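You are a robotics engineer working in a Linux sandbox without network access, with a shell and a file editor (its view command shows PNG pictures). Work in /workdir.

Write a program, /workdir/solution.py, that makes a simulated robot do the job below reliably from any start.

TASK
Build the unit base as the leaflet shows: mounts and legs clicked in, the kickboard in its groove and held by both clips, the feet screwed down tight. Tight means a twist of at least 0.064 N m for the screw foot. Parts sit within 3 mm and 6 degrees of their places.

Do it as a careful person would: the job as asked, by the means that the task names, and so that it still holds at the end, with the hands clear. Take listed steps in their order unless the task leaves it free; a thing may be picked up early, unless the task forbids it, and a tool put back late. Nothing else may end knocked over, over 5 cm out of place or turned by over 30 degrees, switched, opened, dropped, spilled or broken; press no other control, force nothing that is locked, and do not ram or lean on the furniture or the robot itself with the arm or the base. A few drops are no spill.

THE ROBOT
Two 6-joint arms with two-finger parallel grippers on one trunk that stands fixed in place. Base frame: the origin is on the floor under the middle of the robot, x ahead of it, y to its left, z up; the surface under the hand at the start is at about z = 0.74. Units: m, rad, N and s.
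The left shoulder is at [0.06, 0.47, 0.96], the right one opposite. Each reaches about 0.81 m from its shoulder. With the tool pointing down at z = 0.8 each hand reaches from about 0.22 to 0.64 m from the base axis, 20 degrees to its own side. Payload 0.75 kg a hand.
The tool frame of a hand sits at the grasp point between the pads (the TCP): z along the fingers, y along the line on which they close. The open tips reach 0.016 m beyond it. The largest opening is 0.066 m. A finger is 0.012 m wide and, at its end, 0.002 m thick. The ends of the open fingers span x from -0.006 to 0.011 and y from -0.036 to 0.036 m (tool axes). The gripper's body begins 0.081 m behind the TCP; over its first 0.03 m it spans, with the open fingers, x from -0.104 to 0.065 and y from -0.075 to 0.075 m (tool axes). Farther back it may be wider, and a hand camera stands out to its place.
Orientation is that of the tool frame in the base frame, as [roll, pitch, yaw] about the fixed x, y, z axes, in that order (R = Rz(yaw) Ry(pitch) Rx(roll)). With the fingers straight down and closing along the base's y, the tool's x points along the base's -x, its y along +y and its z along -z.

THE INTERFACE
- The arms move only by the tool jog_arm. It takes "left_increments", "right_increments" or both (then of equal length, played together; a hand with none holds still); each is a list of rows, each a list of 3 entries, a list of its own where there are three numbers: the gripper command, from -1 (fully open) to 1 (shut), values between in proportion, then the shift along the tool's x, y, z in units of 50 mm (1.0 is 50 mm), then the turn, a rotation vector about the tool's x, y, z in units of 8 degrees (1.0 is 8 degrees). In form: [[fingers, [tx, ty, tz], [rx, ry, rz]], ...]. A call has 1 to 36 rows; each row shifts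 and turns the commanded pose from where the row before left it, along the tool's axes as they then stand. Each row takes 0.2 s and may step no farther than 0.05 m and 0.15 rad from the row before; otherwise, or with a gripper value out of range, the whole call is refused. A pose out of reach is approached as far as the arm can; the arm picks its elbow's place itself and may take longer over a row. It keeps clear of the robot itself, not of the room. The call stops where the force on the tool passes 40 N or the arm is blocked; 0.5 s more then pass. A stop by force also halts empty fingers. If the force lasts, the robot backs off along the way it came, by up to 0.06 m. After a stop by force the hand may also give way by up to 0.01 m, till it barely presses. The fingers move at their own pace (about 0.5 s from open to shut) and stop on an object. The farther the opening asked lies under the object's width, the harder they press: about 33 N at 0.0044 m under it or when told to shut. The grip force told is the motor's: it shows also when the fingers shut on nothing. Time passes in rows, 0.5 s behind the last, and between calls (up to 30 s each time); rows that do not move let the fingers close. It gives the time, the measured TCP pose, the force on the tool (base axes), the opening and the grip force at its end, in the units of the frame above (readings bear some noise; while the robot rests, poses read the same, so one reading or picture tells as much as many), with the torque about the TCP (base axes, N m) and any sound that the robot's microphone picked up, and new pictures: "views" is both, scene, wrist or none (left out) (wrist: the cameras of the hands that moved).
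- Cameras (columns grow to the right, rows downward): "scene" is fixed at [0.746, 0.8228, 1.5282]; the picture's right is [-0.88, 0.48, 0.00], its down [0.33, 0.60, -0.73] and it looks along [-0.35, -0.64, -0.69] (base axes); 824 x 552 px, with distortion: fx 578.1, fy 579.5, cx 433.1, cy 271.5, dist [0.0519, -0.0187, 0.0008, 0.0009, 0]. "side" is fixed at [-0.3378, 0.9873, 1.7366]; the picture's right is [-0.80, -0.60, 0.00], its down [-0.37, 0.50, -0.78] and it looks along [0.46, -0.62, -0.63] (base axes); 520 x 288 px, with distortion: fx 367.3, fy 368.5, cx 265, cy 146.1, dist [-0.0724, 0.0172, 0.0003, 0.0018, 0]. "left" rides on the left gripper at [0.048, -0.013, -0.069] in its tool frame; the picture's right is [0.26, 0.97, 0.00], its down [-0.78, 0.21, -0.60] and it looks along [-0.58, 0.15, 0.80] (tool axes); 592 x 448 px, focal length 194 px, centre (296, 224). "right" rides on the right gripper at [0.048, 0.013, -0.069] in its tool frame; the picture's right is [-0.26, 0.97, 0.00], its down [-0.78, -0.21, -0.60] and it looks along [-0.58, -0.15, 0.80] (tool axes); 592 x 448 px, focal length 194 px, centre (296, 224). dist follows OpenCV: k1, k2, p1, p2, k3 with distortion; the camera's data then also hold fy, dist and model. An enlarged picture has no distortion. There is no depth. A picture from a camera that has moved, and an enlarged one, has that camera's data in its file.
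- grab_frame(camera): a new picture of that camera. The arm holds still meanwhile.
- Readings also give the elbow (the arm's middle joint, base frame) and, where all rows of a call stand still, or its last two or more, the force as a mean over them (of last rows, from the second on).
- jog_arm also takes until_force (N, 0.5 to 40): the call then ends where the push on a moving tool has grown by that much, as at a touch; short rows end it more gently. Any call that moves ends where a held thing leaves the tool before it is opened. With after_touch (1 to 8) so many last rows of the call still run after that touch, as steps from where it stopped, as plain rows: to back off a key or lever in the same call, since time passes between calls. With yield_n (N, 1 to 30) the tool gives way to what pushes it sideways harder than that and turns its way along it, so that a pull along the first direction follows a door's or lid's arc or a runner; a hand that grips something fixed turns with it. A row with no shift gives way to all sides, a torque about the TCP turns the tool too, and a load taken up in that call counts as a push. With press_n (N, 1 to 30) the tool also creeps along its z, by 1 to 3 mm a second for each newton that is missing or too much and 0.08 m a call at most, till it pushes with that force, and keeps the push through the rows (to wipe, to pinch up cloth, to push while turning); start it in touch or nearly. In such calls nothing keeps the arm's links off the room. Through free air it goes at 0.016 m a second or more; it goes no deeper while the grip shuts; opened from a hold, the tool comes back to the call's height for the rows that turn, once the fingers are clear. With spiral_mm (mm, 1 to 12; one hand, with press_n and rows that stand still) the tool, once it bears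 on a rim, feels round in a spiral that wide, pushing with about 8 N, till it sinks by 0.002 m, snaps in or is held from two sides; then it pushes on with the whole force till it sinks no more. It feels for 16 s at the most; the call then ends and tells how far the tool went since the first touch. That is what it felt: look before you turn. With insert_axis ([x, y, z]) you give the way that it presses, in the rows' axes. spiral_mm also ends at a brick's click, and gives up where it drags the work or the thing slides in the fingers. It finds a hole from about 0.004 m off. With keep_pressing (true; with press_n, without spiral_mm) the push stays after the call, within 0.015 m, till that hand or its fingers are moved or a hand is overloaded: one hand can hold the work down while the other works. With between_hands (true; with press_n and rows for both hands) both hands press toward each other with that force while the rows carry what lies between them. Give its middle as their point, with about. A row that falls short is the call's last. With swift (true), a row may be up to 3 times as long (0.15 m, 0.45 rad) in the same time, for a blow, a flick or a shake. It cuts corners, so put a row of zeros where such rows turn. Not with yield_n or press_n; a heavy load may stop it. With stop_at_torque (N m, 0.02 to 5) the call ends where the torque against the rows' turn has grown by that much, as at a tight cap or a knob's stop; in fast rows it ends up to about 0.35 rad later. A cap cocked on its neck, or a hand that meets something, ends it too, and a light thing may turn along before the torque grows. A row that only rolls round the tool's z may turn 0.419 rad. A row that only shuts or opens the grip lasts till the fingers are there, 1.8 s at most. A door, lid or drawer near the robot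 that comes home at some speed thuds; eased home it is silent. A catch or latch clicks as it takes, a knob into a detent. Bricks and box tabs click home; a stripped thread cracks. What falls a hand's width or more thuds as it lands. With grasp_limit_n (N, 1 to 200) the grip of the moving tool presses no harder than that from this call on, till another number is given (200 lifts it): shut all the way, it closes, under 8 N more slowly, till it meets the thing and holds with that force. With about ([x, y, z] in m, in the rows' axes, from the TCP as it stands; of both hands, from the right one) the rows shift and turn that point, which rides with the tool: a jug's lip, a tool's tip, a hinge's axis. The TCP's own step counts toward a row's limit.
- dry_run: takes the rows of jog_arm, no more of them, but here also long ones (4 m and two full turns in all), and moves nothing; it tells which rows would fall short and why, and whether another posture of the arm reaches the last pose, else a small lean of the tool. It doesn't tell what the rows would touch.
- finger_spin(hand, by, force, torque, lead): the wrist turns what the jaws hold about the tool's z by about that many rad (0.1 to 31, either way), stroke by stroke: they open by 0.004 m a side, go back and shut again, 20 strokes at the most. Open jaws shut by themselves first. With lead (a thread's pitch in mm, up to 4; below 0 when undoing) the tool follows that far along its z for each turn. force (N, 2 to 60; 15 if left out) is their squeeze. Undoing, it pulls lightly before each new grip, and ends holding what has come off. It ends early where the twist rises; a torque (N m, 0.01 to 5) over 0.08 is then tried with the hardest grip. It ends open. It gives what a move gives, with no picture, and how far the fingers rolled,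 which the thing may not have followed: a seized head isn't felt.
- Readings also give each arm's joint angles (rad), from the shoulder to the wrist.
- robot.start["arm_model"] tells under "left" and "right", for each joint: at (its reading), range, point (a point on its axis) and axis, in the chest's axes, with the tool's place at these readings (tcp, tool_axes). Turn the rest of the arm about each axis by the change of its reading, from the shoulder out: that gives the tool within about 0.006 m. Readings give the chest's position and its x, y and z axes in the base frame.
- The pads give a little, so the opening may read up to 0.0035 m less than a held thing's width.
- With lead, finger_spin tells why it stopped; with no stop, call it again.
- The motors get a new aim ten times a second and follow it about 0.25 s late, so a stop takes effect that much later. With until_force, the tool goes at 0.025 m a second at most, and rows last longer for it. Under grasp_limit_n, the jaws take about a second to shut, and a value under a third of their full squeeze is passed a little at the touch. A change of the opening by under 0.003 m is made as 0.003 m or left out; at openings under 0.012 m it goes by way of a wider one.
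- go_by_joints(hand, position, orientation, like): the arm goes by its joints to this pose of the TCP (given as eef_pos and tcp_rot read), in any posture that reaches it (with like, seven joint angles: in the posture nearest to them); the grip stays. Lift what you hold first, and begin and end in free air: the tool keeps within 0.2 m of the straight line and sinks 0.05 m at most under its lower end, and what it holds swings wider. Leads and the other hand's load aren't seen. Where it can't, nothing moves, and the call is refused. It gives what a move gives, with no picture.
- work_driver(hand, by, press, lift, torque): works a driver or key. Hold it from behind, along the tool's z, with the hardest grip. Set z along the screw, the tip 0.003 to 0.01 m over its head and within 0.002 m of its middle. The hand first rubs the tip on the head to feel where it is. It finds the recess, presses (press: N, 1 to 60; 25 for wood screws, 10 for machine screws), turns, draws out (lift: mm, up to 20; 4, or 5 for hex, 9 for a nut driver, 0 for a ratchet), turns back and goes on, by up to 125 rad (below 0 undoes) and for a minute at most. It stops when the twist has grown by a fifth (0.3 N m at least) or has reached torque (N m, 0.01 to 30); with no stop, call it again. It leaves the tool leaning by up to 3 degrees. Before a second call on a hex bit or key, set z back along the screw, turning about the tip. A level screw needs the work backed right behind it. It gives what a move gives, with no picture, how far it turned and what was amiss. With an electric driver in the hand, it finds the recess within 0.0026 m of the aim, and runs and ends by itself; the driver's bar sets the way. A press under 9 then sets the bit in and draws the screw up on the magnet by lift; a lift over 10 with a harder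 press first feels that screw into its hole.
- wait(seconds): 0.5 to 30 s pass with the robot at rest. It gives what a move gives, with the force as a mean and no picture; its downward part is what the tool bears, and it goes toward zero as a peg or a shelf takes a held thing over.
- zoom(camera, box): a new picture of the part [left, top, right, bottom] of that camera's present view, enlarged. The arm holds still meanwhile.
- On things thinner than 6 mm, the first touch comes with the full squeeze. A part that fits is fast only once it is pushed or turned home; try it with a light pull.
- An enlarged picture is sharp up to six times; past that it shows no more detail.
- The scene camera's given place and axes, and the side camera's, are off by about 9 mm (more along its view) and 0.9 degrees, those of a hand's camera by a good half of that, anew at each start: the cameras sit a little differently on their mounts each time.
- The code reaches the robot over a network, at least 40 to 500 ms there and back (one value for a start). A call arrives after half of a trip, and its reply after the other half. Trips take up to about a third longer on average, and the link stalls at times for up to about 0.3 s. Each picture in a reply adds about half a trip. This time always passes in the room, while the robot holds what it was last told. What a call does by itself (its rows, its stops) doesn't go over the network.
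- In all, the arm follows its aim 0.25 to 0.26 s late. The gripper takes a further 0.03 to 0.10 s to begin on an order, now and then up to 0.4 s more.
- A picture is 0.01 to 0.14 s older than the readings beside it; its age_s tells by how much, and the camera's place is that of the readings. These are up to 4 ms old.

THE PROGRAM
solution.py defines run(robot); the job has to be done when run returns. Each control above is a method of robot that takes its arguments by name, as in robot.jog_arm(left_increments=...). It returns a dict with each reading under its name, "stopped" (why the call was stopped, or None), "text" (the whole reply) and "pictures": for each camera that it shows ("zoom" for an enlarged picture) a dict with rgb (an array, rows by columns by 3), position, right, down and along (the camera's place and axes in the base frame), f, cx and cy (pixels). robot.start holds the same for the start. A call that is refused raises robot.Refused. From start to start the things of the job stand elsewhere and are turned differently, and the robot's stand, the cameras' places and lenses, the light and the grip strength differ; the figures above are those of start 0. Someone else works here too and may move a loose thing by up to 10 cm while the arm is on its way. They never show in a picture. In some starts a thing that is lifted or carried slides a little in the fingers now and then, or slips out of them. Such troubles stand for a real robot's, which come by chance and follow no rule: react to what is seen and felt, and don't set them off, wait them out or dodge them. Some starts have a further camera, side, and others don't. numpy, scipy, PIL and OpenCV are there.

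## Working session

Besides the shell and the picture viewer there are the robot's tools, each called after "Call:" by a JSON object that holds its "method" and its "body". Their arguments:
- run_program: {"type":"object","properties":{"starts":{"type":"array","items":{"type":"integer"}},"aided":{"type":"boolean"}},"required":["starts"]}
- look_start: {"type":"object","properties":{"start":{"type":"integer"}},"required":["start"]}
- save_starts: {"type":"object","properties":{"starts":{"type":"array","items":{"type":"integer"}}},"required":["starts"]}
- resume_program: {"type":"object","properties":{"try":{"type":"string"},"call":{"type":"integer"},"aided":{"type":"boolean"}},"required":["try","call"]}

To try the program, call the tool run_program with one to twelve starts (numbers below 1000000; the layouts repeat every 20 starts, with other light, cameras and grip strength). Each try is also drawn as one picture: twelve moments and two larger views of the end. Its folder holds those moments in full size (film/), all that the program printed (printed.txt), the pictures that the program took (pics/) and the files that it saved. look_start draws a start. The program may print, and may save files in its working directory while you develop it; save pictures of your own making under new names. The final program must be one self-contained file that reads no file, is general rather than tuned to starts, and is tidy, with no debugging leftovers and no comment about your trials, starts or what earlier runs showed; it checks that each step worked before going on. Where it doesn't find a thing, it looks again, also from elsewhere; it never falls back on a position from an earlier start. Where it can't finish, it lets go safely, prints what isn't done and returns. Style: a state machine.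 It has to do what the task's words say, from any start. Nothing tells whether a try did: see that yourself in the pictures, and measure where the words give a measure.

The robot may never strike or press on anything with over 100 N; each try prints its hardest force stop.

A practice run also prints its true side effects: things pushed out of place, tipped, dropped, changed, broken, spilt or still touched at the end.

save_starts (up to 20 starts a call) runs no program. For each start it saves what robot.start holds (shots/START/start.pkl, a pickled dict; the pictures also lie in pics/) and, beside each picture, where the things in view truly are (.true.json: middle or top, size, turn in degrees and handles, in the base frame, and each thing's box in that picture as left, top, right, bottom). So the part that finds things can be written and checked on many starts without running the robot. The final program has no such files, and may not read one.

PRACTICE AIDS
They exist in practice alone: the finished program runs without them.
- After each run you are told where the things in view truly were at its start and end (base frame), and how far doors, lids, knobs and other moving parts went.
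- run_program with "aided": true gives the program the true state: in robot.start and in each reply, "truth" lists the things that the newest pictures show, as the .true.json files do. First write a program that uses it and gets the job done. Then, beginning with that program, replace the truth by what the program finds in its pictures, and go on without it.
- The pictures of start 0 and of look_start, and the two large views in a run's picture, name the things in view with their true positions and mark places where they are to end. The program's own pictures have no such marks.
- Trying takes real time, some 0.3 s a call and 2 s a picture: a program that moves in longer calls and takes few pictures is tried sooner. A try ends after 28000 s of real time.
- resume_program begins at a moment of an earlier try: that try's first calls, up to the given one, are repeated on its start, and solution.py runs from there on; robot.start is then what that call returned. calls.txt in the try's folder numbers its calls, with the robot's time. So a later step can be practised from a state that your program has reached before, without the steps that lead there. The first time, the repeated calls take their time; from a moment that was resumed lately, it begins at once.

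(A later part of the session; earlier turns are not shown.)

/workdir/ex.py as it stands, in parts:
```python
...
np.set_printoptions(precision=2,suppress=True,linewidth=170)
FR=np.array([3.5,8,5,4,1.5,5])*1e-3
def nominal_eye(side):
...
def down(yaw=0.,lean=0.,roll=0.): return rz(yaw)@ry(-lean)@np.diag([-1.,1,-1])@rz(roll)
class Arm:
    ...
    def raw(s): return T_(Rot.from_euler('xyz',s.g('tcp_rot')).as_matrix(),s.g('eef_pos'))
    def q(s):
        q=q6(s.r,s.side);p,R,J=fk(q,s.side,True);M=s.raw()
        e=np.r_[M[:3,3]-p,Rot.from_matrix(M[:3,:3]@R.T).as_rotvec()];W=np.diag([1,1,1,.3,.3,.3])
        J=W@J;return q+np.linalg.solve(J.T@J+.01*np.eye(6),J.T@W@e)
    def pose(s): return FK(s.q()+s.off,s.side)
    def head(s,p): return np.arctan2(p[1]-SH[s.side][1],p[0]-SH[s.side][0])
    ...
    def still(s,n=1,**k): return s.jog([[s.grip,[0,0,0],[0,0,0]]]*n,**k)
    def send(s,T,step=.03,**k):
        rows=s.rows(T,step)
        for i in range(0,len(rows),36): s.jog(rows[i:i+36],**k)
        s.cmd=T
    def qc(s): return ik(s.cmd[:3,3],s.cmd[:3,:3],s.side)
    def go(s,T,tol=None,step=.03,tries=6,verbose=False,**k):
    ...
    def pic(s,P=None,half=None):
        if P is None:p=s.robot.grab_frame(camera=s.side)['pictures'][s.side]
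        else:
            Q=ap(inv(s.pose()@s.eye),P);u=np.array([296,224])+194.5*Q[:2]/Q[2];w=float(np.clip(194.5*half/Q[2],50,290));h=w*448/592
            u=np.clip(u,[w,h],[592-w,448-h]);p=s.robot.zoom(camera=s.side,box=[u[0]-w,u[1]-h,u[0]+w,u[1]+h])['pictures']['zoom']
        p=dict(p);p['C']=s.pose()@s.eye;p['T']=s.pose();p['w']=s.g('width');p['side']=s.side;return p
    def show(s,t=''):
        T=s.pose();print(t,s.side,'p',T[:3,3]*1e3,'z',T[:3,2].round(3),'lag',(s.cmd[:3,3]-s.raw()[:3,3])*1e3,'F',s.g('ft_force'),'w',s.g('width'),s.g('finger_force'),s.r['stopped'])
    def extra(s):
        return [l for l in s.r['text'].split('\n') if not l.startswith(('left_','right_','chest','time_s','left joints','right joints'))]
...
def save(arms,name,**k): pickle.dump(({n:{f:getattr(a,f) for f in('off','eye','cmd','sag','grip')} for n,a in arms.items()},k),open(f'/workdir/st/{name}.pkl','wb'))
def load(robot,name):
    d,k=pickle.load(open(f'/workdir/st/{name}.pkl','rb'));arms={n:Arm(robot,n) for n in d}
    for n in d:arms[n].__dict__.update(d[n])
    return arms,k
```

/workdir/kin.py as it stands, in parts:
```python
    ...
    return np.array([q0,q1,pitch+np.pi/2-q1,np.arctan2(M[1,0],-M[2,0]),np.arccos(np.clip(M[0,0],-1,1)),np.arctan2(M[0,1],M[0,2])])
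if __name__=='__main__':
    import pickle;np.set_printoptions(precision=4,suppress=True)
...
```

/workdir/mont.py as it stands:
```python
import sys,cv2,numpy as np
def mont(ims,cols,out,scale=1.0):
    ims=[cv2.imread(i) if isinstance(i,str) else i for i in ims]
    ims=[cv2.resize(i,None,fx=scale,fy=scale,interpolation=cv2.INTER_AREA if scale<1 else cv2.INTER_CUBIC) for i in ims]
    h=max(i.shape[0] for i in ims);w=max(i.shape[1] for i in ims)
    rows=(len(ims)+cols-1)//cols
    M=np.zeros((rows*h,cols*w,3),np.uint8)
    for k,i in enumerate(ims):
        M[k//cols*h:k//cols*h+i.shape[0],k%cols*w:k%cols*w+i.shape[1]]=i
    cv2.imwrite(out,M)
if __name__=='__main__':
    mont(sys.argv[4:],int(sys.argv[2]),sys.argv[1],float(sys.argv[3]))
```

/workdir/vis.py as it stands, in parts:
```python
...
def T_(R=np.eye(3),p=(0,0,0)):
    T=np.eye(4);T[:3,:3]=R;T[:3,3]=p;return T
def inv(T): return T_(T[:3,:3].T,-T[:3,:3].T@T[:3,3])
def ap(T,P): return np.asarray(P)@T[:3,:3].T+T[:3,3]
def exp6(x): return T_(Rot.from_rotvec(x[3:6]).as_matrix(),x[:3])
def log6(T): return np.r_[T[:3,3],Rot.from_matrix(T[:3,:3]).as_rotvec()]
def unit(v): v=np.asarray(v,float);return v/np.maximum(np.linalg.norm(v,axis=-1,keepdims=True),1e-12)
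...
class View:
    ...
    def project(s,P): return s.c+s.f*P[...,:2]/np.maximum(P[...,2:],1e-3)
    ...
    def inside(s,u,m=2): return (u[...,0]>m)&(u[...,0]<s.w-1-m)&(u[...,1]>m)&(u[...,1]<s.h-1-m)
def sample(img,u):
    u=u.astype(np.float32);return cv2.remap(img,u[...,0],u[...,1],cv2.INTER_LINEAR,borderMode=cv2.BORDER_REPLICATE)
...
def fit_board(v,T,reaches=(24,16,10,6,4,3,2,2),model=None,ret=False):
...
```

```bash
cd /workdir
python3 - <<'E'
s=open('ex.py').read()
s=s.replace("FR=np.array([3.5,8,5,4,1.5,5])*1e-3","FR=np.array([6,11,7,1,1,4])*1e-3")
s=s.replace("    def qc(s)","""    def sync(s,T=None):
        T=s.raw() if T is None else T
        s.r=s.robot.go_by_joints(hand=s.side,position=list(T[:3,3]),orientation=list(Rot.from_matrix(T[:3,:3]).as_euler('xyz')));s.cmd=T;s.sag=s.qc()-s.q()
    def qc(s)""")
open('ex.py','w').write(s)
E
cat > solution.py <<'E'
import sys; sys.path.insert(0,'/workdir')
from ex import *
def run(robot):
    arms,k=load(robot,'c0');L,R=arms.values();L.sync();R.sync()
    pics={}
    def views(a,name,P,half,poses):
        P=np.array(P)
        for k,(dist,lean,roll,zmin) in enumerate(poses):
            Rt=down(a.head(P),lean,roll);p=P-Rt[:,2]*dist;p[2]=max(p[2],zmin)
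            if ik(np.r_[p[:2],.9],Rt,a.side) is None:continue
            T=a.pose();T[2,3]=max(T[2,3],.9);a.go(T);a.go(T_(Rt,[p[0],p[1],.9]))
            E=a.go(T_(Rt,p),tol=.0007,tries=8);print(name,k,E[:3]*1e3,a.sag*1e3);pics[name,k]=a.pic(P,half)
    views(L,'mount',[.365,.593,.757],.05,[(.05,0,0,.8),(.05,-.5,1.2,.8),(.05,-.5,-1.2,.8),(.08,.4,0,.8)])
    views(L,'clip',[.386,.453,.748],.05,[(.05,0,0,.79),(.05,-.5,1.2,.79),(.05,-.5,-1.2,.79),(.08,.4,0,.79)])
    views(R,'leg',[.467,-.109,.758],.07,[(.06,0,0,.8),(.05,0,1.2,.81),(.05,0,-1.2,.81),(.08,.4,0,.86)])
    views(R,'legup',[.366,-.128,.79],.07,[(.07,0,0,.8),(.05,.6,0,.85)])
    views(R,'foot',[.519,-.376,.76],.05,[(.05,0,0,.8),(.05,.7,0,.81),(.05,.3,1.2,.81)])
    T=R.pose();T[2,3]=.95;R.go(T);T=L.pose();T[2,3]=.95;L.go(T)
    for k,(p,yaw,lean) in enumerate([((.30,.30,.87),np.pi/2,-.1),((.30,.26,.84),np.pi/2,0),((.29,.27,.86),.8,0),((.49,.26,.85),np.pi/2,0)]):
        L.go(T_(down(yaw,lean),[p[0],p[1],.93]));L.go(T_(down(yaw,lean),p));pics['kick',k]=L.pic([.298 if k<3 else .498,.307,.80],.05);L.go(T_(down(yaw,lean),[p[0],p[1],.93]))
    pickle.dump(pics,open('/workdir/st/pics.pkl','wb'))
E
```

```text
(no output)
```

Call:
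{"method": "resume_program", "body": {"try": "runs/006_start0", "call": 64}}

```text
start 0: the program ran to its end; ended at 256 s after 166 calls; force stops 0; side effects: none; picture: runs/008_start0/film.png
truly, at the start (base frame, m): unit floor middle [0.391, 0.105, 0.749], turned -90.0 degrees; kickboard middle [0.398, 0.316, 0.789], turned 178.0 degrees; kickboard clip middle [0.386, 0.453, 0.748], turned -15.0 degrees; kickboard clip middle [0.259, 0.396, 0.748], turned 172.0 degrees; leg mount middle [0.365, 0.593, 0.757], turned 29.0 degrees; unit leg middle [0.261, -0.11, 0.758], turned -125.0 degrees; screw foot middle [0.609, -0.205, 0.758], turned 141.0 degrees; leg mount middle [0.478, 0.414, 0.764], turned -92.0 degrees; unit leg middle [0.366, -0.128, 0.782], turned -105.0 degrees; screw foot middle [0.519, -0.376, 0.758], turned 63.0 degrees; leg mount middle [0.567, 0.496, 0.764], turned -92.0 degrees; unit leg middle [0.467, -0.109, 0.758], turned -126.0 degrees; screw foot middle [0.301, -0.334, 0.758], turned -62.0 degrees; leg mount middle [0.564, 0.41, 0.764], turned -92.0 degrees; unit leg middle [0.586, -0.113, 0.758], turned 15.0 degrees; screw foot middle [0.294, -0.255, 0.758], turned -175.0 degrees
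truly, at the end (base frame, m): unit floor middle [0.391, 0.105, 0.749], turned -90.0 degrees; kickboard middle [0.398, 0.316, 0.789], turned 178.0 degrees; kickboard clip middle [0.386, 0.453, 0.748], turned -15.0 degrees; kickboard clip middle [0.259, 0.396, 0.748], turned 172.0 degrees; leg mount middle [0.365, 0.593, 0.757], turned 29.0 degrees; unit leg middle [0.261, -0.11, 0.758], turned -125.0 degrees; screw foot middle [0.609, -0.205, 0.758], turned 141.0 degrees; leg mount middle [0.478, 0.414, 0.764], turned -92.0 degrees; unit leg middle [0.366, -0.128, 0.782], turned -105.0 degrees; screw foot middle [0.519, -0.376, 0.758], turned 63.0 degrees; leg mount middle [0.567, 0.496, 0.764], turned -92.0 degrees; unit leg middle [0.467, -0.109, 0.758], turned -126.0 degrees; screw foot middle [0.301, -0.334, 0.758], turned -62.0 degrees; leg mount middle [0.564, 0.41, 0.764], turned -92.0 degrees; unit leg middle [0.586, -0.113, 0.758], turned 15.0 degrees; screw foot middle [0.294, -0.255, 0.758], turned -175.0 degrees
mount 0 [ 0.51 -0.04  0.27] [ -0.04 -16.66  -4.42  -2.29  -3.71   3.57]
mount 1 [ 0.03 -0.16 -0.52] [ -1.47 -18.94  -3.07   1.     0.17   0.68]
mount 2 [-0.06 -0.08  0.33] [  0.68 -18.4   -8.14   1.     4.92   4.34]
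mount 3 [-2.53 -0.86 -1.81] [  2.9   -7.67  -5.63 -11.4   -3.35  12.45]
clip 0 [-0.32 -0.07 -0.42] [  0.16 -18.83  -1.81  -0.43  -2.12  -1.61]
clip 1 [-0.32 -0.24 -0.53] [  0.69 -18.9   -5.5   -3.21   3.7    0.47]
clip 2 [ 0.3  -0.07 -0.58] [  0.99 -18.16  -1.89  -0.6   -1.83   0.27]
clip 3 [-2.16  0.48 -0.91] [ -0.16  -9.41  -4.08   7.15 -13.02  -8.25]
leg 0 [ 0.01  0.03 -0.97] [ -0.44 -23.54 -12.89   1.95   1.84   0.53]
leg 1 [ 0.09  0.49 -0.37] [ -0.15 -27.9  -10.73   2.03   3.     2.71]
leg 2 [ 0.61  0.1  -0.26] [ -0.63 -28.4   -5.47   2.92   2.18   0.06]
leg 3 [-0.46 -0.31 -0.39] [ -2.32 -23.06  -5.8    3.72  -5.75  -2.62]
legup 0 [-0.46 -0.5  -1.1 ] [  1.62 -22.69  -9.14   0.62   2.3    5.63]
legup 1 [0.25 0.58 0.74] [ -5.66 -20.15  -3.8   68.47  -5.91 -64.97]
foot 0 [-0.04 -0.67 -0.01] [ -0.79 -21.39  -5.32   2.23  -2.37   5.8 ]
foot 1 [122.94   1.63 -37.43] [    -3.98    -14.19     -0.67 -25129.89     -8.28  25126.67]
foot 2 [ 0.13 -0.64  0.22] [   -2.7    -22.13    -5.83     6.43    -5.72 25130.37]
```

```bash
cd /workdir; python3 - <<'E'
import pickle,mont
P=pickle.load(open('st/pics.pkl','rb'))
ks=[('mount',1),('mount',3),('clip',1),('leg',1),('legup',1),('foot',2),('kick',0),('kick',1),('kick',2),('kick',3),('foot',1),('clip',2)]
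mont.mont([P[k]['rgb'][:,:,::-1] for k in ks],4,'v/a.jpg',.75)
E
```

```text
(no output)
```

View /workdir/v/a.jpg

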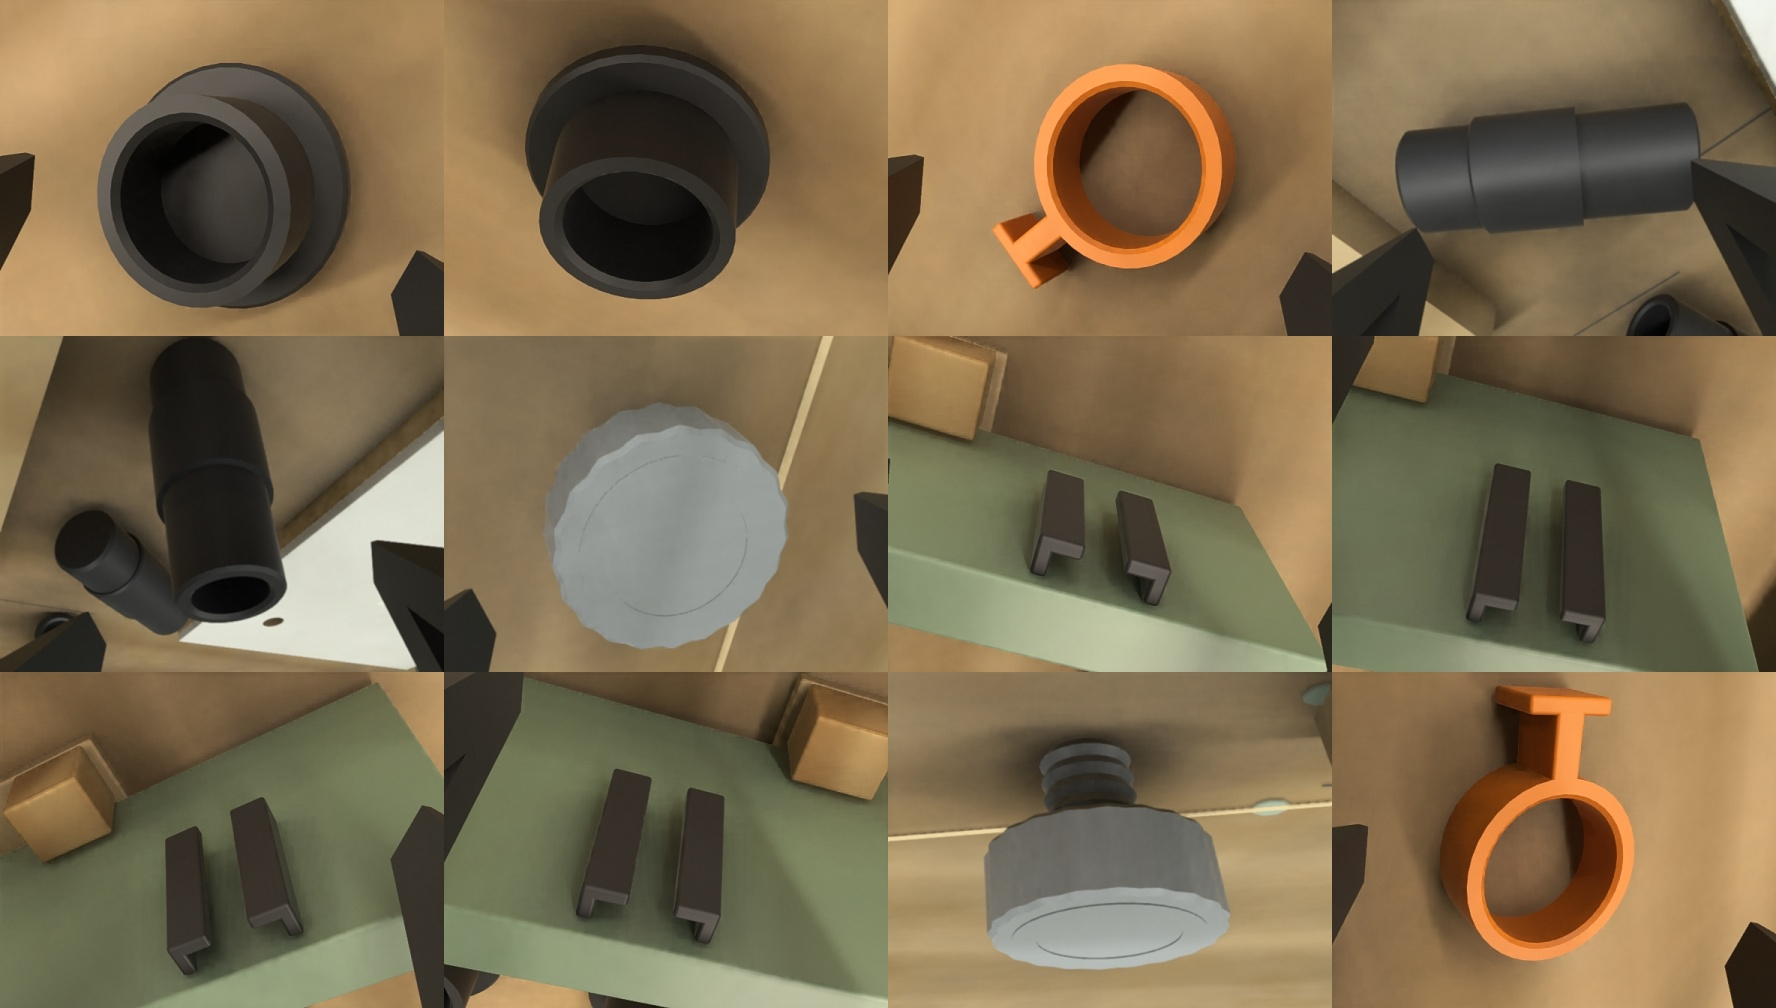

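```bash
cd /workdir; cat > t7.py <<'E'
import pickle,mont
from ex import *
from scipy.optimize import minimize
P=pickle.load(open('st/pics.pkl','rb'))
def plane(p,O,ax,ay,xr,yr,sc=6):
    v=View(p);xs=np.arange(xr[0],xr[1],1/sc);ys=np.arange(yr[1],yr[0],-1/sc)
    G=np.array(O)+xs[None,:,None]*1e-3*np.array(ax)+ys[:,None,None]*1e-3*np.array(ay)
    im=sample(v.rgb,v.project(ap(inv(p['C']),G)));im=np.ascontiguousarray((255*(im/255)**.6)[:,:,::-1]).astype(np.uint8)
    for x in range(-200,200,10):
        X=int((x-xr[0])*sc);Y=int((yr[1]-x)*sc)
        for y in range(-200,200,5):
            for dx in(0,5):cv2.circle(im,(X+dx*sc,int((yr[1]-y)*sc)),1 if y%10==0 and dx==0 else 0,(255,255,0),-1)
        cv2.putText(im,str(x),(X-6,10),0,.35,(0,255,255));cv2.putText(im,str(x),(0,Y+3),0,.35,(0,255,255))
    return im
def grad(p):
    g=np.log(p['rgb'].astype(np.float32)+15);g=cv2.GaussianBlur(g,(0,0),1)
    return np.sqrt((cv2.Sobel(g,-1,1,0)**2+cv2.Sobel(g,-1,0,1)**2).sum(2))
if __name__=='__main__':
  ims=[]
  for name,c,rim,ks in(('mount',(.365,.593),(.021,.775),range(4)),('clip',(.388,.460),(.0205,.756),range(4)),('legup',(.366,-.128),(.016,.825),range(2)),('foot',(.519,-.376),(.0245,.776),(0,2))):
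    V=[(View(P[name,k]),inv(P[name,k]['C']),np.minimum(grad(P[name,k]),.8)) for k in ks];t=np.linspace(0,6.28,90)
    def sc(x,y,r,z,blur=0):
        return np.mean([sample(g,v.project(ap(X,np.c_[x+r*np.cos(t),y+r*np.sin(t),z+0*t]))[None]).mean() for v,X,g in V])
    best=max(((sc(c[0]+dx,c[1]+dy,rim[0]+dr,rim[1]),c[0]+dx,c[1]+dy) for dx in np.arange(-.003,.0031,.0004) for dy in np.arange(-.004,.0031,.0004) for dr in np.arange(-.002,.0021,.0004)))
    print(name,np.array(best[1:])*1e3)
    rs=np.arange(.004,.031,.0002);zs=np.arange(.738,rim[1]+.004,.0004)
    S=np.array([[sc(best[1],best[2],r,z) for r in rs] for z in zs]);from scipy.ndimage import maximum_filter
    pk=np.argwhere((S==maximum_filter(S,5))&(S>.3*S.max()));print([(float(round(rs[j]*1e3,1)),float(round((zs[i]-.74)*1e3,1)),int(100*S[i,j]/S.max())) for i,j in sorted(pk,key=lambda k:-S[k[0],k[1]])[:9]])
    if name=='clip':
        a=np.radians(-15);ims.append(plane(P['clip',0],(*best[1:],.756),(np.cos(a),np.sin(a),0),(-np.sin(a),np.cos(a),0),(-25,25),(-40,25),7))
    if name=='foot':
        d=unit(np.r_[best[1:]-P['foot',1]['C'][:2,3],0]);ims.append(plane(P['foot',1],(*best[1:],.74),(d[1],-d[0],0),(0,0,1),(-30,30),(-10,55),7))
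  a=np.radians(-126);d=np.array([np.sin(a),-np.cos(a),0])
  ims.append(plane(P['leg',1],(.467,-.109,.758),np.cross(d,[0,0,1]),d,(-25,25),(-48,48),5))
  a=np.radians(178);ax=np.array([np.cos(a),np.sin(a),0]);ay=np.array([-np.sin(a),np.cos(a),0])
  for k in(1,):ims.append(plane(P['kick',k],np.array([.398,.316,.745])+ay*.012,ax,(0,0,1),(75,155),(-3,92),5))
  ims.append(plane(P['kick',1],np.array([.398,.316,.745])+ay*.004,ax,(0,0,1),(75,155),(-3,92),5))
  ims.append(plane(P['kick',0],np.array([.398,.316,.833]),ax,ay,(80,140),(-20,25),7))
  mont.mont(ims,3,'v/a.png',1)
E
python3 t7.py
```

```text
mount [367.2 591.8]
[(18.2, 35.2, 100), (19.6, 33.6, 99), (17.6, 29.2, 87), (18.2, 38.0, 86), (18.2, 31.6, 86), (14.6, 35.6, 86), (13.2, 33.6, 84), (23.2, 7.2, 81), (24.4, 4.8, 81)]
clip [391.  457.2]
[(16.4, 16.0, 100), (20.6, 16.8, 88), (17.4, 17.2, 86), (16.6, 1.6, 65), (18.6, -2.0, 55), (19.6, -2.0, 55), (15.0, 5.6, 53), (19.0, 12.0, 53), (20.4, 0.4, 53)]
legup [ 365.8 -128.8]
[(13.6, 84.8, 100), (11.6, 79.6, 97), (10.4, 82.8, 94), (15.4, 82.8, 85), (16.8, 79.6, 83), (12.4, 82.4, 82), (7.6, 88.0, 79), (13.2, 81.6, 78), (11.6, 83.6, 77)]
foot [ 517.6 -379.6]
[(25.2, 36.0, 100), (21.8, 40.0, 57), (25.6, 24.0, 43), (25.0, 21.2, 41), (25.4, 29.2, 31), (15.2, 36.8, 30)]
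```

View /workdir/v/a.png

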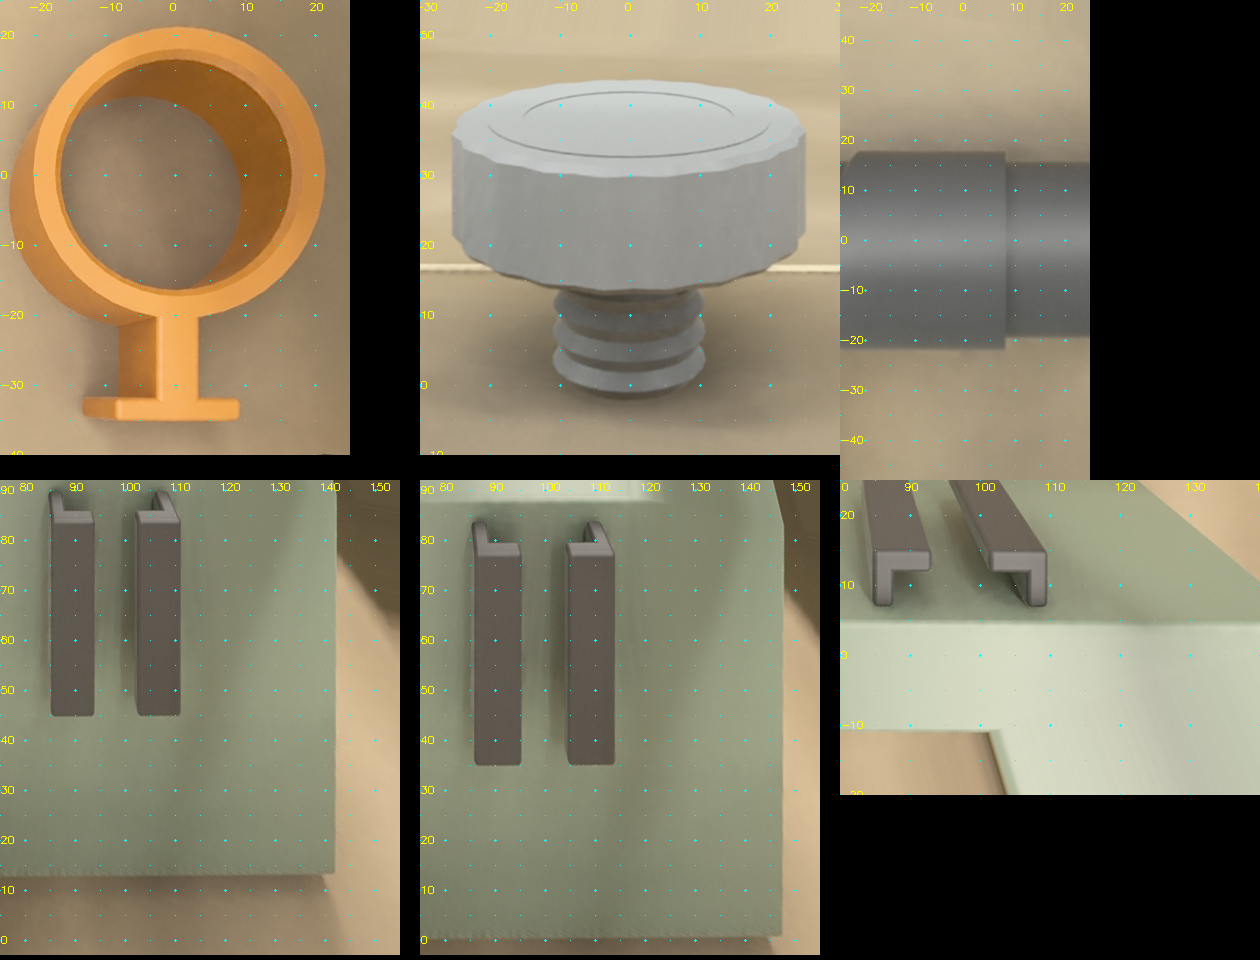

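```bash
cd /workdir
cat > t8.py <<'E'
from t7 import *
ims=[]
a=np.radians(-126);d=np.array([np.cos(a),np.sin(a),0]);p=P['leg',1]
c=np.array([.4665,-.1105,.758]);w=unit(np.cross(d,p['C'][:3,3]-c));ims.append(plane(p,c-d*.0425,w,d,(-24,24),(-6,92),6))
c=np.array([.3658,-.1288,.74]);p=P['legup',1];w=unit(np.cross([0,0,1],p['C'][:3,3]-c));ims.append(plane(p,c,w,(0,0,1),(-24,24),(-6,92),6))
ims.append(plane(P['legup',0],c+[0,0,.085],(1,0,0),(0,1,0),(-20,20),(-20,20),8))
c=np.array([.366,.5925,.74])
p=P['mount',3];w=unit(np.cross([0,0,1],p['C'][:3,3]-c));print(p['C'][:3,3]-c);ims.append(plane(p,c,w,(0,0,1),(-32,32),(-25,65),6))
ims.append(plane(P['mount',1],c+[0,0,.035],(1,0,0),(0,1,0),(-32,32),(-32,32),6))
ims.append(plane(P['mount',1],c+[0,0,.016],(1,0,0),(0,1,0),(-32,32),(-32,32),6))
mont.mont(ims,3,'v/a.png',1)
E
python3 t8.py
```

```text
[-0.09 -0.05  0.14]
```

View /workdir/v/a.png

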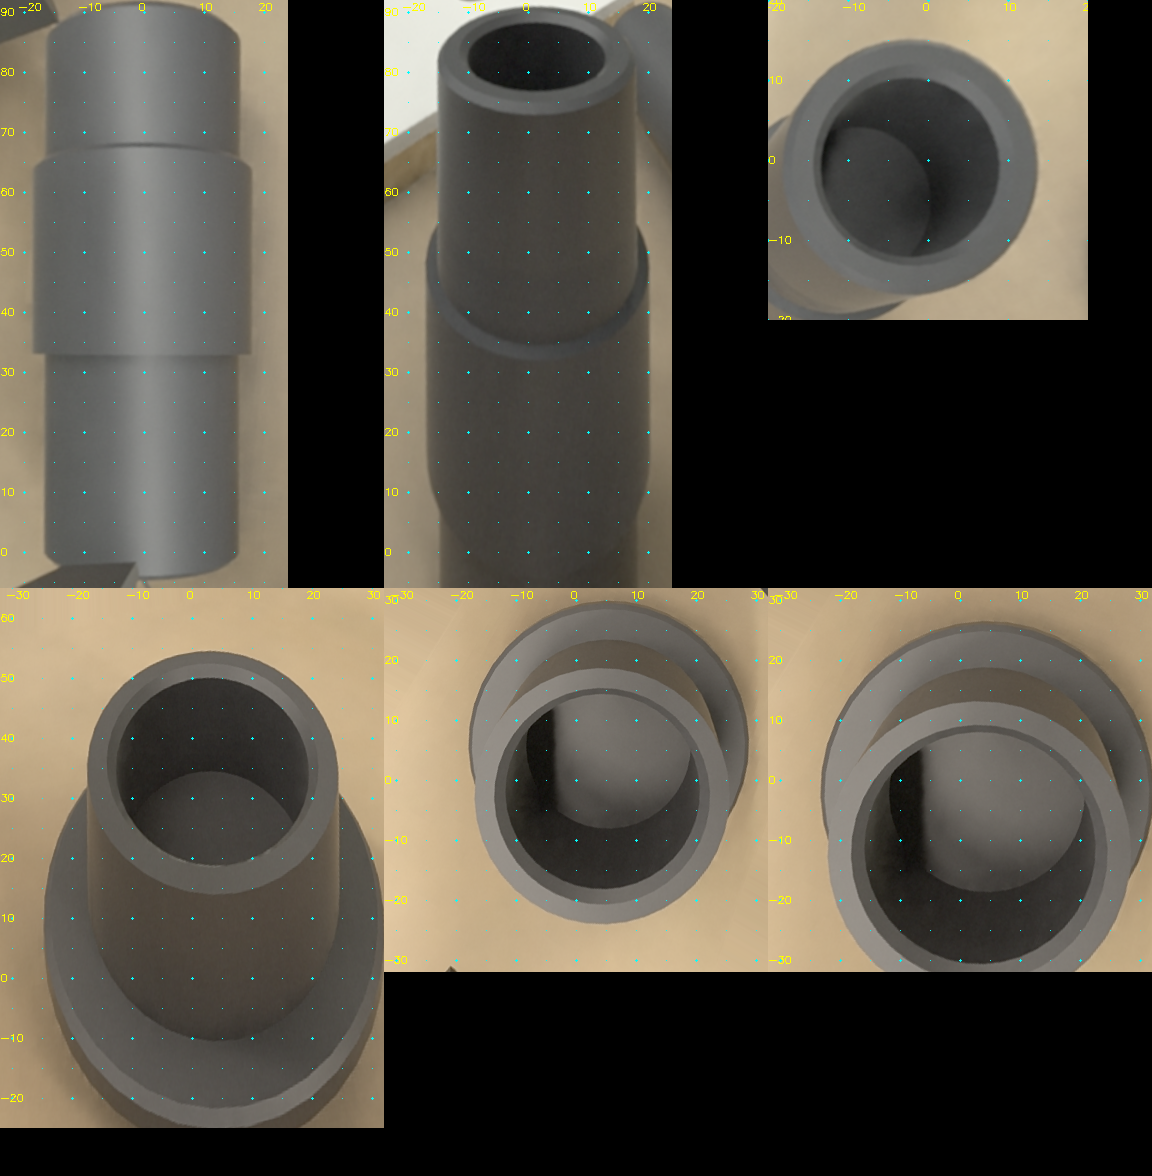

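```bash
cd /workdir
cat > sil.py <<'E'
from ex import *
def lathe(*rings):
    t=np.arange(64)*np.pi/32
    return np.concatenate([np.c_[r*np.cos(t),r*np.sin(t),np.full(64,z)] for r,z in rings])/1000
def box(xs,ys,zs): return np.array([(x,y,z) for x in xs for y in ys for z in zs])/1000
SHAPE={'mount':[lathe((7,0),(7,10)),lathe((28,10),(28,14),(27,15)),lathe((20.5,15),(20.5,35))],
 'leg':[lathe((15,0),(16,1),(16,20)),lathe((18,20),(18,52)),lathe((16,52),(16,84),(15,85))],
 'foot':[lathe((9,0),(10.3,2),(10.3,20)),lathe((24.8,20),(24.8,36))],
 'clip':[lathe((20.5,0),(20.5,16)),box((-3,3),(-33,-19),(0,16)),box((-8.7,8.7),(-35,-32),(0,16))],
 'kick':[box((-150,150),(-8,8),(0,88))]}
FINGER=np.array([(-2,0,15.5),(8,0,15.5),(-2,2.5,15.5),(8,2.5,15.5),(-22,0,-55),(28.5,0,-55),(-22,36,-55),(28.5,36,-55)])/1000
def fill(mask,u,val=1):
    cv2.fillConvexPoly(mask,cv2.convexHull(np.round(np.clip(u,-8000,8000)*16).astype(np.int32)),val,shift=4);return mask
def finger_mask(v,eye,w,grow=.0012):
    m=np.zeros((v.h,v.w),np.uint8)
    for sg in(1,-1):fill(m,v.project(ap(inv(eye),(FINGER+[0,w/2,0])*[1,sg,1])))
    k=int(v.f*grow/.085)*2+3
    return cv2.dilate(m,np.ones((k,k),np.uint8))
def mkview(p,eye,C=None):
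    v=View(p);v.C=p['C'] if C is None else C;v.hid=finger_mask(v,eye,p['w']);v.white=np.array([1.,.93,.8]);return v
def member(v,kind):
    c=cv2.GaussianBlur(v.rgb,(0,0),.8)/v.white+8;lev=np.percentile(c[...,0][v.hid==0],75);warm=np.log(c[...,0]/c[...,2])
    sg=lambda x:1/(1+np.exp(-np.clip(x,-30,30)))
    if kind in('mount','leg'):return sg((.6-c[...,0]/lev)/.06)*sg((.25-warm)/.05)
    if kind=='foot':return sg((c[...,0]/lev-.3)/.04)*sg((.15-warm)/.05)
    if kind=='clip':return sg((np.log(c[...,0]/c[...,1])-.35)/.04)
    if kind=='kick':return sg((np.log(c[...,1]/c[...,0])-.05)/.02)
def outline(v,T,pieces,spacing=5):
    X=inv(v.C)@T;cover=np.zeros((v.h,v.w),np.uint8);Ps=[];Ns=[]
    for V in pieces:
        Q=ap(X,V)
        if Q[:,2].min()<.01:continue
        u=v.project(Q);fill(cover,u);h=cv2.convexHull(u.astype(np.float32),returnPoints=False)[:,0];h=np.r_[h,h[0]]
        d=np.diff(u[h],axis=0);L=np.r_[0,np.cumsum(np.linalg.norm(d,axis=1))]
        s=np.arange(0,L[-1],spacing);k=np.clip(np.searchsorted(L,s,'right')-1,0,len(d)-1);t=(s-L[k])/np.maximum(L[k+1]-L[k],1e-9)
        za,zb=Q[h[k],2],Q[h[k+1],2];t=t*za/(t*za+(1-t)*zb)
        Ps.append(V[h[k]]+(V[h[k+1]]-V[h[k]])*t[:,None]);n=unit(d[k][:,::-1]*[1,-1]);Ns.append(n*np.sign(((u[h[k]]-u.mean(0))*n).sum(1))[:,None])
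    if not Ps:return np.zeros((0,3)),np.zeros((0,2)),np.zeros((0,2))
    P,n=np.concatenate(Ps),np.concatenate(Ns);u=v.project(ap(X,P))
    keep=v.inside(u,4)&(sample(cover,(u+2.5*n)[None])[0]==0)&(sample(v.hid,u[None])[0]==0)
    return P[keep],u[keep],n[keep]
def edges(v,kind,u,n,reach):
    s=np.arange(-reach-4,reach+4.01,.5 if reach<12 else 1);q=u[:,None]+s[None,:,None]*n[:,None];st=s[1]-s[0]
    prof=cv2.GaussianBlur(sample(v.rgb,q),(7,1),.6/st);g=np.zeros(q.shape[:2]);g[:,1:-1]=np.linalg.norm(prof[:,2:]-prof[:,:-2],axis=2)/(2*st)
    m=v.m[kind];gap=2.5*n[:,None];mi,mo=sample(m,q-gap),sample(m,q+gap)
    sc=np.sqrt(g)*mi*(1.15-mo)*(sample(v.hid,q)==0)*np.exp(-.5*(s/(reach+1))**2)
    pk=np.zeros_like(g,bool);pk[:,2:-2]=(g[:,2:-2]>=g[:,1:-3])&(g[:,2:-2]>g[:,3:-1]);sc*=pk
    k=np.clip(sc.argmax(1),1,len(s)-2);i=np.arange(len(u));a,b,c=g[i,k-1],g[i,k],g[i,k+1]
    return s[k]+.5*st*(a-c)/np.minimum(a-2*b+c,-1e-6),sc[i,k]>.25
def fit(views,kind,T0,sigma,reaches=(8,5,3,1.5,1,.7),pivot=(0,0,0),pieces=None,start=None):
    pieces=pieces or SHAPE[kind];O=T_(p=pivot);T=T0 if start is None else start;W=1/np.array(sigma)**2
    for v in views:
        if not hasattr(v,'m'):v.m={}
        if kind not in v.m:v.m[kind]=member(v,kind).astype(np.float32)
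    for reach in reaches:
        data=[];total=0
        for v in views:
            P,u,n=outline(v,T,pieces)
            if len(P)<5:continue
            mm=ap(inv(v.C)@T,P)[:,2]/v.f*1000;d,ok=edges(v,kind,u,n,max(2,reach/np.median(mm)));total+=len(P)
            data.append((v,P[ok],(u+d[:,None]*n)[ok],n[ok],mm[ok]))
        if sum(len(d[1]) for d in data)<10:return T,0,None
        def res(T):return np.concatenate([((t-v.project(ap(inv(v.C)@T,P)))*n).sum(1)*mm for v,P,t,n,mm in data])
        px=np.concatenate([d[4] for d in data])
        for it in range(4):
            r=res(T);J=np.stack([(r-res(T@O@exp6(e)@inv(O)))/1e-5 for e in np.eye(6)*1e-5],1)
            w=1/(1+(r/np.maximum(reach/3,.7*px))**2)**(1 if it<2 else 2)*min(1,40/len(r))/(.15+.3*px)**2
            H=J.T@(J*w[:,None])+np.diag(W);x=np.linalg.solve(H,J.T@(w*r)-W*log6(inv(T0@O)@T@O));T=T@O@exp6(x)@inv(O)
    r=res(T)
    return T,(abs(r)<.35+.7*px).sum()/total,dict(sd=np.sqrt(np.diag(np.linalg.inv(H))),rms=np.median(abs(r)),mean=r.mean())
def draw(v,T,kind,pieces=None):
    im=np.ascontiguousarray(255*(v.rgb[:,:,::-1]/255)**.7).astype(np.uint8)
    cv2.drawContours(im,cv2.findContours(v.hid,0,1)[0],-1,(255,100,0),1)
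    for u in outline(v,T,pieces or SHAPE[kind])[1]:cv2.circle(im,tuple(np.round(u).astype(int)),1,(0,255,0),-1)
    return im
def frame(p,z):
    z=unit(z);x=unit(np.cross([0,1,0],z) if abs(z[1])<.9 else np.cross([1,0,0],z));return T_(np.c_[x,np.cross(z,x),z],p)
E
cat > t9.py <<'E'
from sil import *
import mont,time
P=pickle.load(open('st/pics.pkl','rb'));d,_=pickle.load(open('st/c0.pkl','rb'));ims=[]
a=np.radians(-126);ax=-np.array([np.cos(a),np.sin(a),0])
for name,kind,T0,ks in(('mount','mount',T_(p=(.365,.593,.74)),range(4)),('clip','clip',T_(rz(np.radians(-15)),(.388,.46,.74)),range(4)),('leg','leg',frame(np.array([.467,-.109,.758])-.0425*ax,ax),range(4)),('legup','leg',T_(p=(.366,-.128,.74)),range(2)),('foot','foot',T_(p=(.519,-.376,.74)),range(3))):
    for k in ks:
        p=P[name,k];v=mkview(p,d[p['side']]['eye']);t=time.time()
        T,q,i=fit([v],kind,T0,[.01]*3+[.1]*3);print(name,k,T[:3,3]*1e3,T[:3,2]*57.3,'q %.2f'%q,i['sd'][:3]*1e3,i['sd'][3:]*57.3,'rms %.3f %.2fs'%(i['rms'],time.time()-t))
        if k==1:ims.append(draw(v,T,kind))
p=pickle.load(open('runs/005_start0/log.pkl','rb'))[1][2]['pic'];p['C']=np.eye(4);p['w']=.0429;ims.append(draw(mkview(p,d['left']['eye']),T,kind))
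mont.mont(ims,3,'v/a.jpg',.7)
E
python3 t9.py
```

```text
mount 0 [369.64 589.89 741.12] [ 1.98  1.83 57.24] q 0.89 [0.23 0.19 0.18] [0.72 0.89 2.63] rms 0.050 0.03s
mount 1 [370.51 590.69 741.38] [-0.64 -2.01 57.26] q 0.97 [0.11 0.25 0.19] [0.99 0.41 2.73] rms 0.057 0.03s
mount 2 [371.09 589.46 740.86] [-5.39  2.49 56.99] q 0.92 [0.3  0.16 0.16] [0.5  0.71 2.76] rms 0.077 0.03s
mount 3 [369.74 590.69 741.44] [ 0.83  0.68 57.29] q 0.93 [0.3 0.2 0.2] [0.47 0.53 2.69] rms 0.047 0.03s
clip 0 [391.12 457.27 741.31] [-1.53 -0.08 57.28] q 1.00 [0.11 0.12 0.19] [0.6  0.64 0.35] rms 0.057 0.03s
clip 1 [391.25 454.34 735.86] [ 2.41 13.15 55.72] q 0.67 [0.27 0.23 0.5 ] [1.07 0.95 0.42] rms 0.238 0.03s
clip 2 [391.01 456.95 737.85] [-6.01  2.99 56.91] q 0.71 [0.27 0.12 0.32] [0.55 0.86 0.53] rms 0.206 0.03s
clip 3 [390.86 457.59 741.21] [-0.54  0.18 57.3 ] q 0.92 [0.22 0.09 0.22] [0.46 0.58 0.46] rms 0.038 0.03s
leg 0 [ 440.94 -144.39  759.35] [33.83 46.25 -0.07] q 0.97 [0.62 0.11 0.15] [0.14 0.61 1.99] rms 0.038 0.02s
leg 1 [ 441.29 -144.73  759.01] [33.76 46.29  0.36] q 0.96 [0.42 0.2  0.09] [0.27 0.58 1.82] rms 0.030 0.03s
leg 2 [ 439.96 -145.    758.51] [33.99 46.13  0.66] q 0.98 [0.63 0.22 0.1 ] [0.18 0.5  4.69] rms 0.071 0.03s
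leg 3 [ 441.06 -144.76  758.25] [33.78 46.27  0.78] q 0.96 [1.01 0.23 0.26] [0.16 0.62 2.97] rms 0.038 0.03s
legup 0 [ 363.87 -129.54  740.61] [-0.11  0.   57.3 ] q 0.99 [0.11 0.13 0.33] [0.13 0.15 3.6 ] rms 0.026 0.03s
legup 1 [ 365.32 -131.38  740.08] [-0.09  0.3  57.3 ] q 0.97 [0.14 0.13 0.2 ] [0.27 0.31 4.19] rms 0.035 0.03s
foot 0 [ 518.57 -378.25  740.47] [-3.37 -0.03 57.2 ] q 0.88 [0.53 0.38 0.28] [0.77 1.21 3.3 ] rms 0.196 0.03s
foot 1 [ 520.86 -378.94  741.37] [ 0.5   0.06 57.3 ] q 0.68 [0.83 0.16 0.24] [0.22 0.25 4.33] rms 0.169 0.03s
foot 2 [ 516.37 -378.69  741.34] [ 1.89 -1.65 57.24] q 0.86 [0.48 0.48 0.38] [0.86 0.84 3.55] rms 0.215 0.03s
```

View /workdir/v/a.jpg

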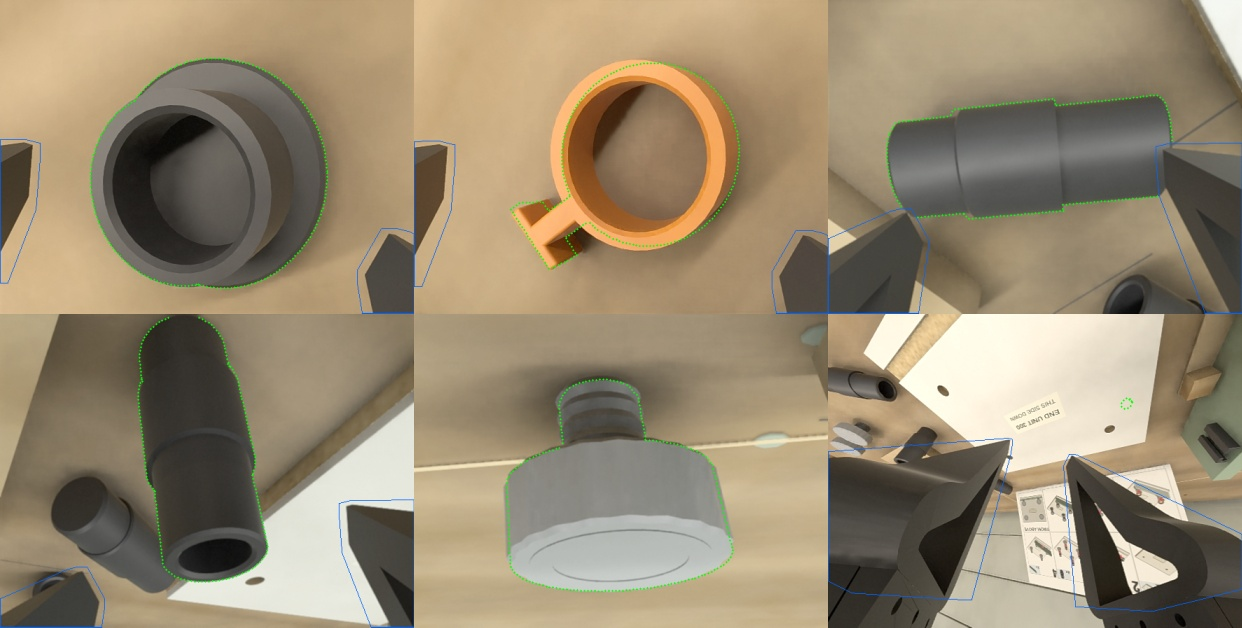

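```bash
cd /workdir
cat > ex2.py <<'E'
from sil import *
HOLES=[(.1,-.068),(-.1,-.068),(.1,.09),(-.1,.09)]
PAD=np.array([.003,0,.006])
def tool_at(P,R): return T_(R,np.array(P)-R@PAD)
def up(T,d): T=T.copy();T[2,3]+=d;return T
def travel(a,T,z=.93):
    A=a.pose();a.go(up(A,max(0,z-A[2,3])));a.go(up(T,max(0,z-T[2,3])));return a.go(T)
def shut(a,g=1,**k):
    a.grip=g;a.still(1,**k)
N=[0]
def dbg(v,T,kind,t=''):
    N[0]+=1;cv2.imwrite(f'd{N[0]:02d}_{t}.jpg',draw(v,T,kind))
def locate(a,kind,T0,sig,half=.05,c=(0,0,.02)):
    p=a.pic(ap(T0,c),half);v=mkview(p,a.eye);T,q,i=fit([v],kind,T0,sig);dbg(v,T,kind,'loc');print('locate',kind,T[:3,3]*1e3,T[:3,2]*57.3,round(q,2));return T
def inhand(a,kind,G,sig=[.003]*3+[.1]*3,half=.045,c=(0,0,.02),pivot=(0,0,.025)):
    p=a.pic(ap(a.pose()@G,c),half);v=mkview(p,a.eye,a.eye);G2,q,i=fit([v],kind,G,sig,pivot=pivot,reaches=(4,3,1.5,1,.7));dbg(v,G2,kind,'hand')
    print('inhand',kind,G2[:3,3]*1e3,G2[:3,2]*57.3,'was',G[:3,3]*1e3,round(q,2),i and i['sd']*([1e3]*3+[57.3]*3));return G2
def board(a,B):
    p=a.pic();T,n=fit_board(View(p),inv(p['C'])@B,reaches=(10,6,4,3,2,2));B2=p['C']@T;E=log6(inv(B)@B2);print('board',n,E[:3]*1e3,E[3:]*57.3);return B2
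def press(a,f,rows=5,**k):
    ax=list(a.cmd[:3,:3].T@[0,0,-1]);a.still(rows,press_n=f,insert_axis=ax,**k);a.show('press %g'%f);print('   ',a.extra())
def align(G,Ttool,P,z):
    # tool pose near Ttool that puts the held part's origin at P with its axis along z
    A=Ttool@G;rv=np.cross(A[:3,2],z);R=Rot.from_rotvec(unit(rv)*np.arctan2(np.linalg.norm(rv),A[:3,2]@z)).as_matrix()
    return T_(R@A[:3,:3],P)@inv(G)
E
cat > solution.py <<'E'
import sys; sys.path.insert(0,'/workdir')
from ex2 import *
def run(robot):
    arms,k=load(robot,'c0');L,R=arms.values();L.sync();R.sync();B=k['B'];a=L
    M=T_(p=(.37,.59,.741));Rt=down(a.head(M[:3,3]))
    travel(a,up(tool_at(ap(M,(0,0,.026)),Rt),.035))
    M=locate(a,'mount',M,[.01,.01,.005,.01,.01,.01])
    a.go(tool_at(ap(M,(0,0,.026)),Rt),tol=.001,step=.015);a.show('at');shut(a);a.show('shut');G=inv(a.pose())@M
    G=inhand(a,'mount',G)
    a.go(up(a.pose(),.05));G=inhand(a,'mount',G)
    H=ap(B,(*HOLES[1],0));print('hole',H)
    T=align(G,T_(down(a.head(H)+.0),H),H+[0,0,.005],B[:3,2]);travel(a,up(T,.02),.92)
    a.go(T,tol=.001);B=board(a,B);G=inhand(a,'mount',G)
    H=ap(B,(*HOLES[1],0));T=align(G,a.pose(),H+[0,0,.003],B[:3,2]);a.go(T,tol=.0007);B=board(a,B)
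    rel=lambda B:print('  rel',(ap(inv(B)@a.pose()@G,(0,0,0))-(*HOLES[1],0))*1e3,(inv(B)@a.pose()@G)[:3,2]*57.3)
    rel(B)
    for d in(.008,.008,.008):
        a.send(up(a.cmd,-d),step=.004);a.show('down');rel(B);print(a.extra())
    rel(board(a,B))
    for f in(10,20,30):
        press(a,f);rel(B);G=inhand(a,'mount',G);rel(board(a,B))
    a.still(3);a.show('after')
    shut(a,-1);a.show('open');a.send(up(a.cmd,.05));a.show('up')
    a.sync();save(arms,'m1',B=B)
E
```

```text
(no output)
```

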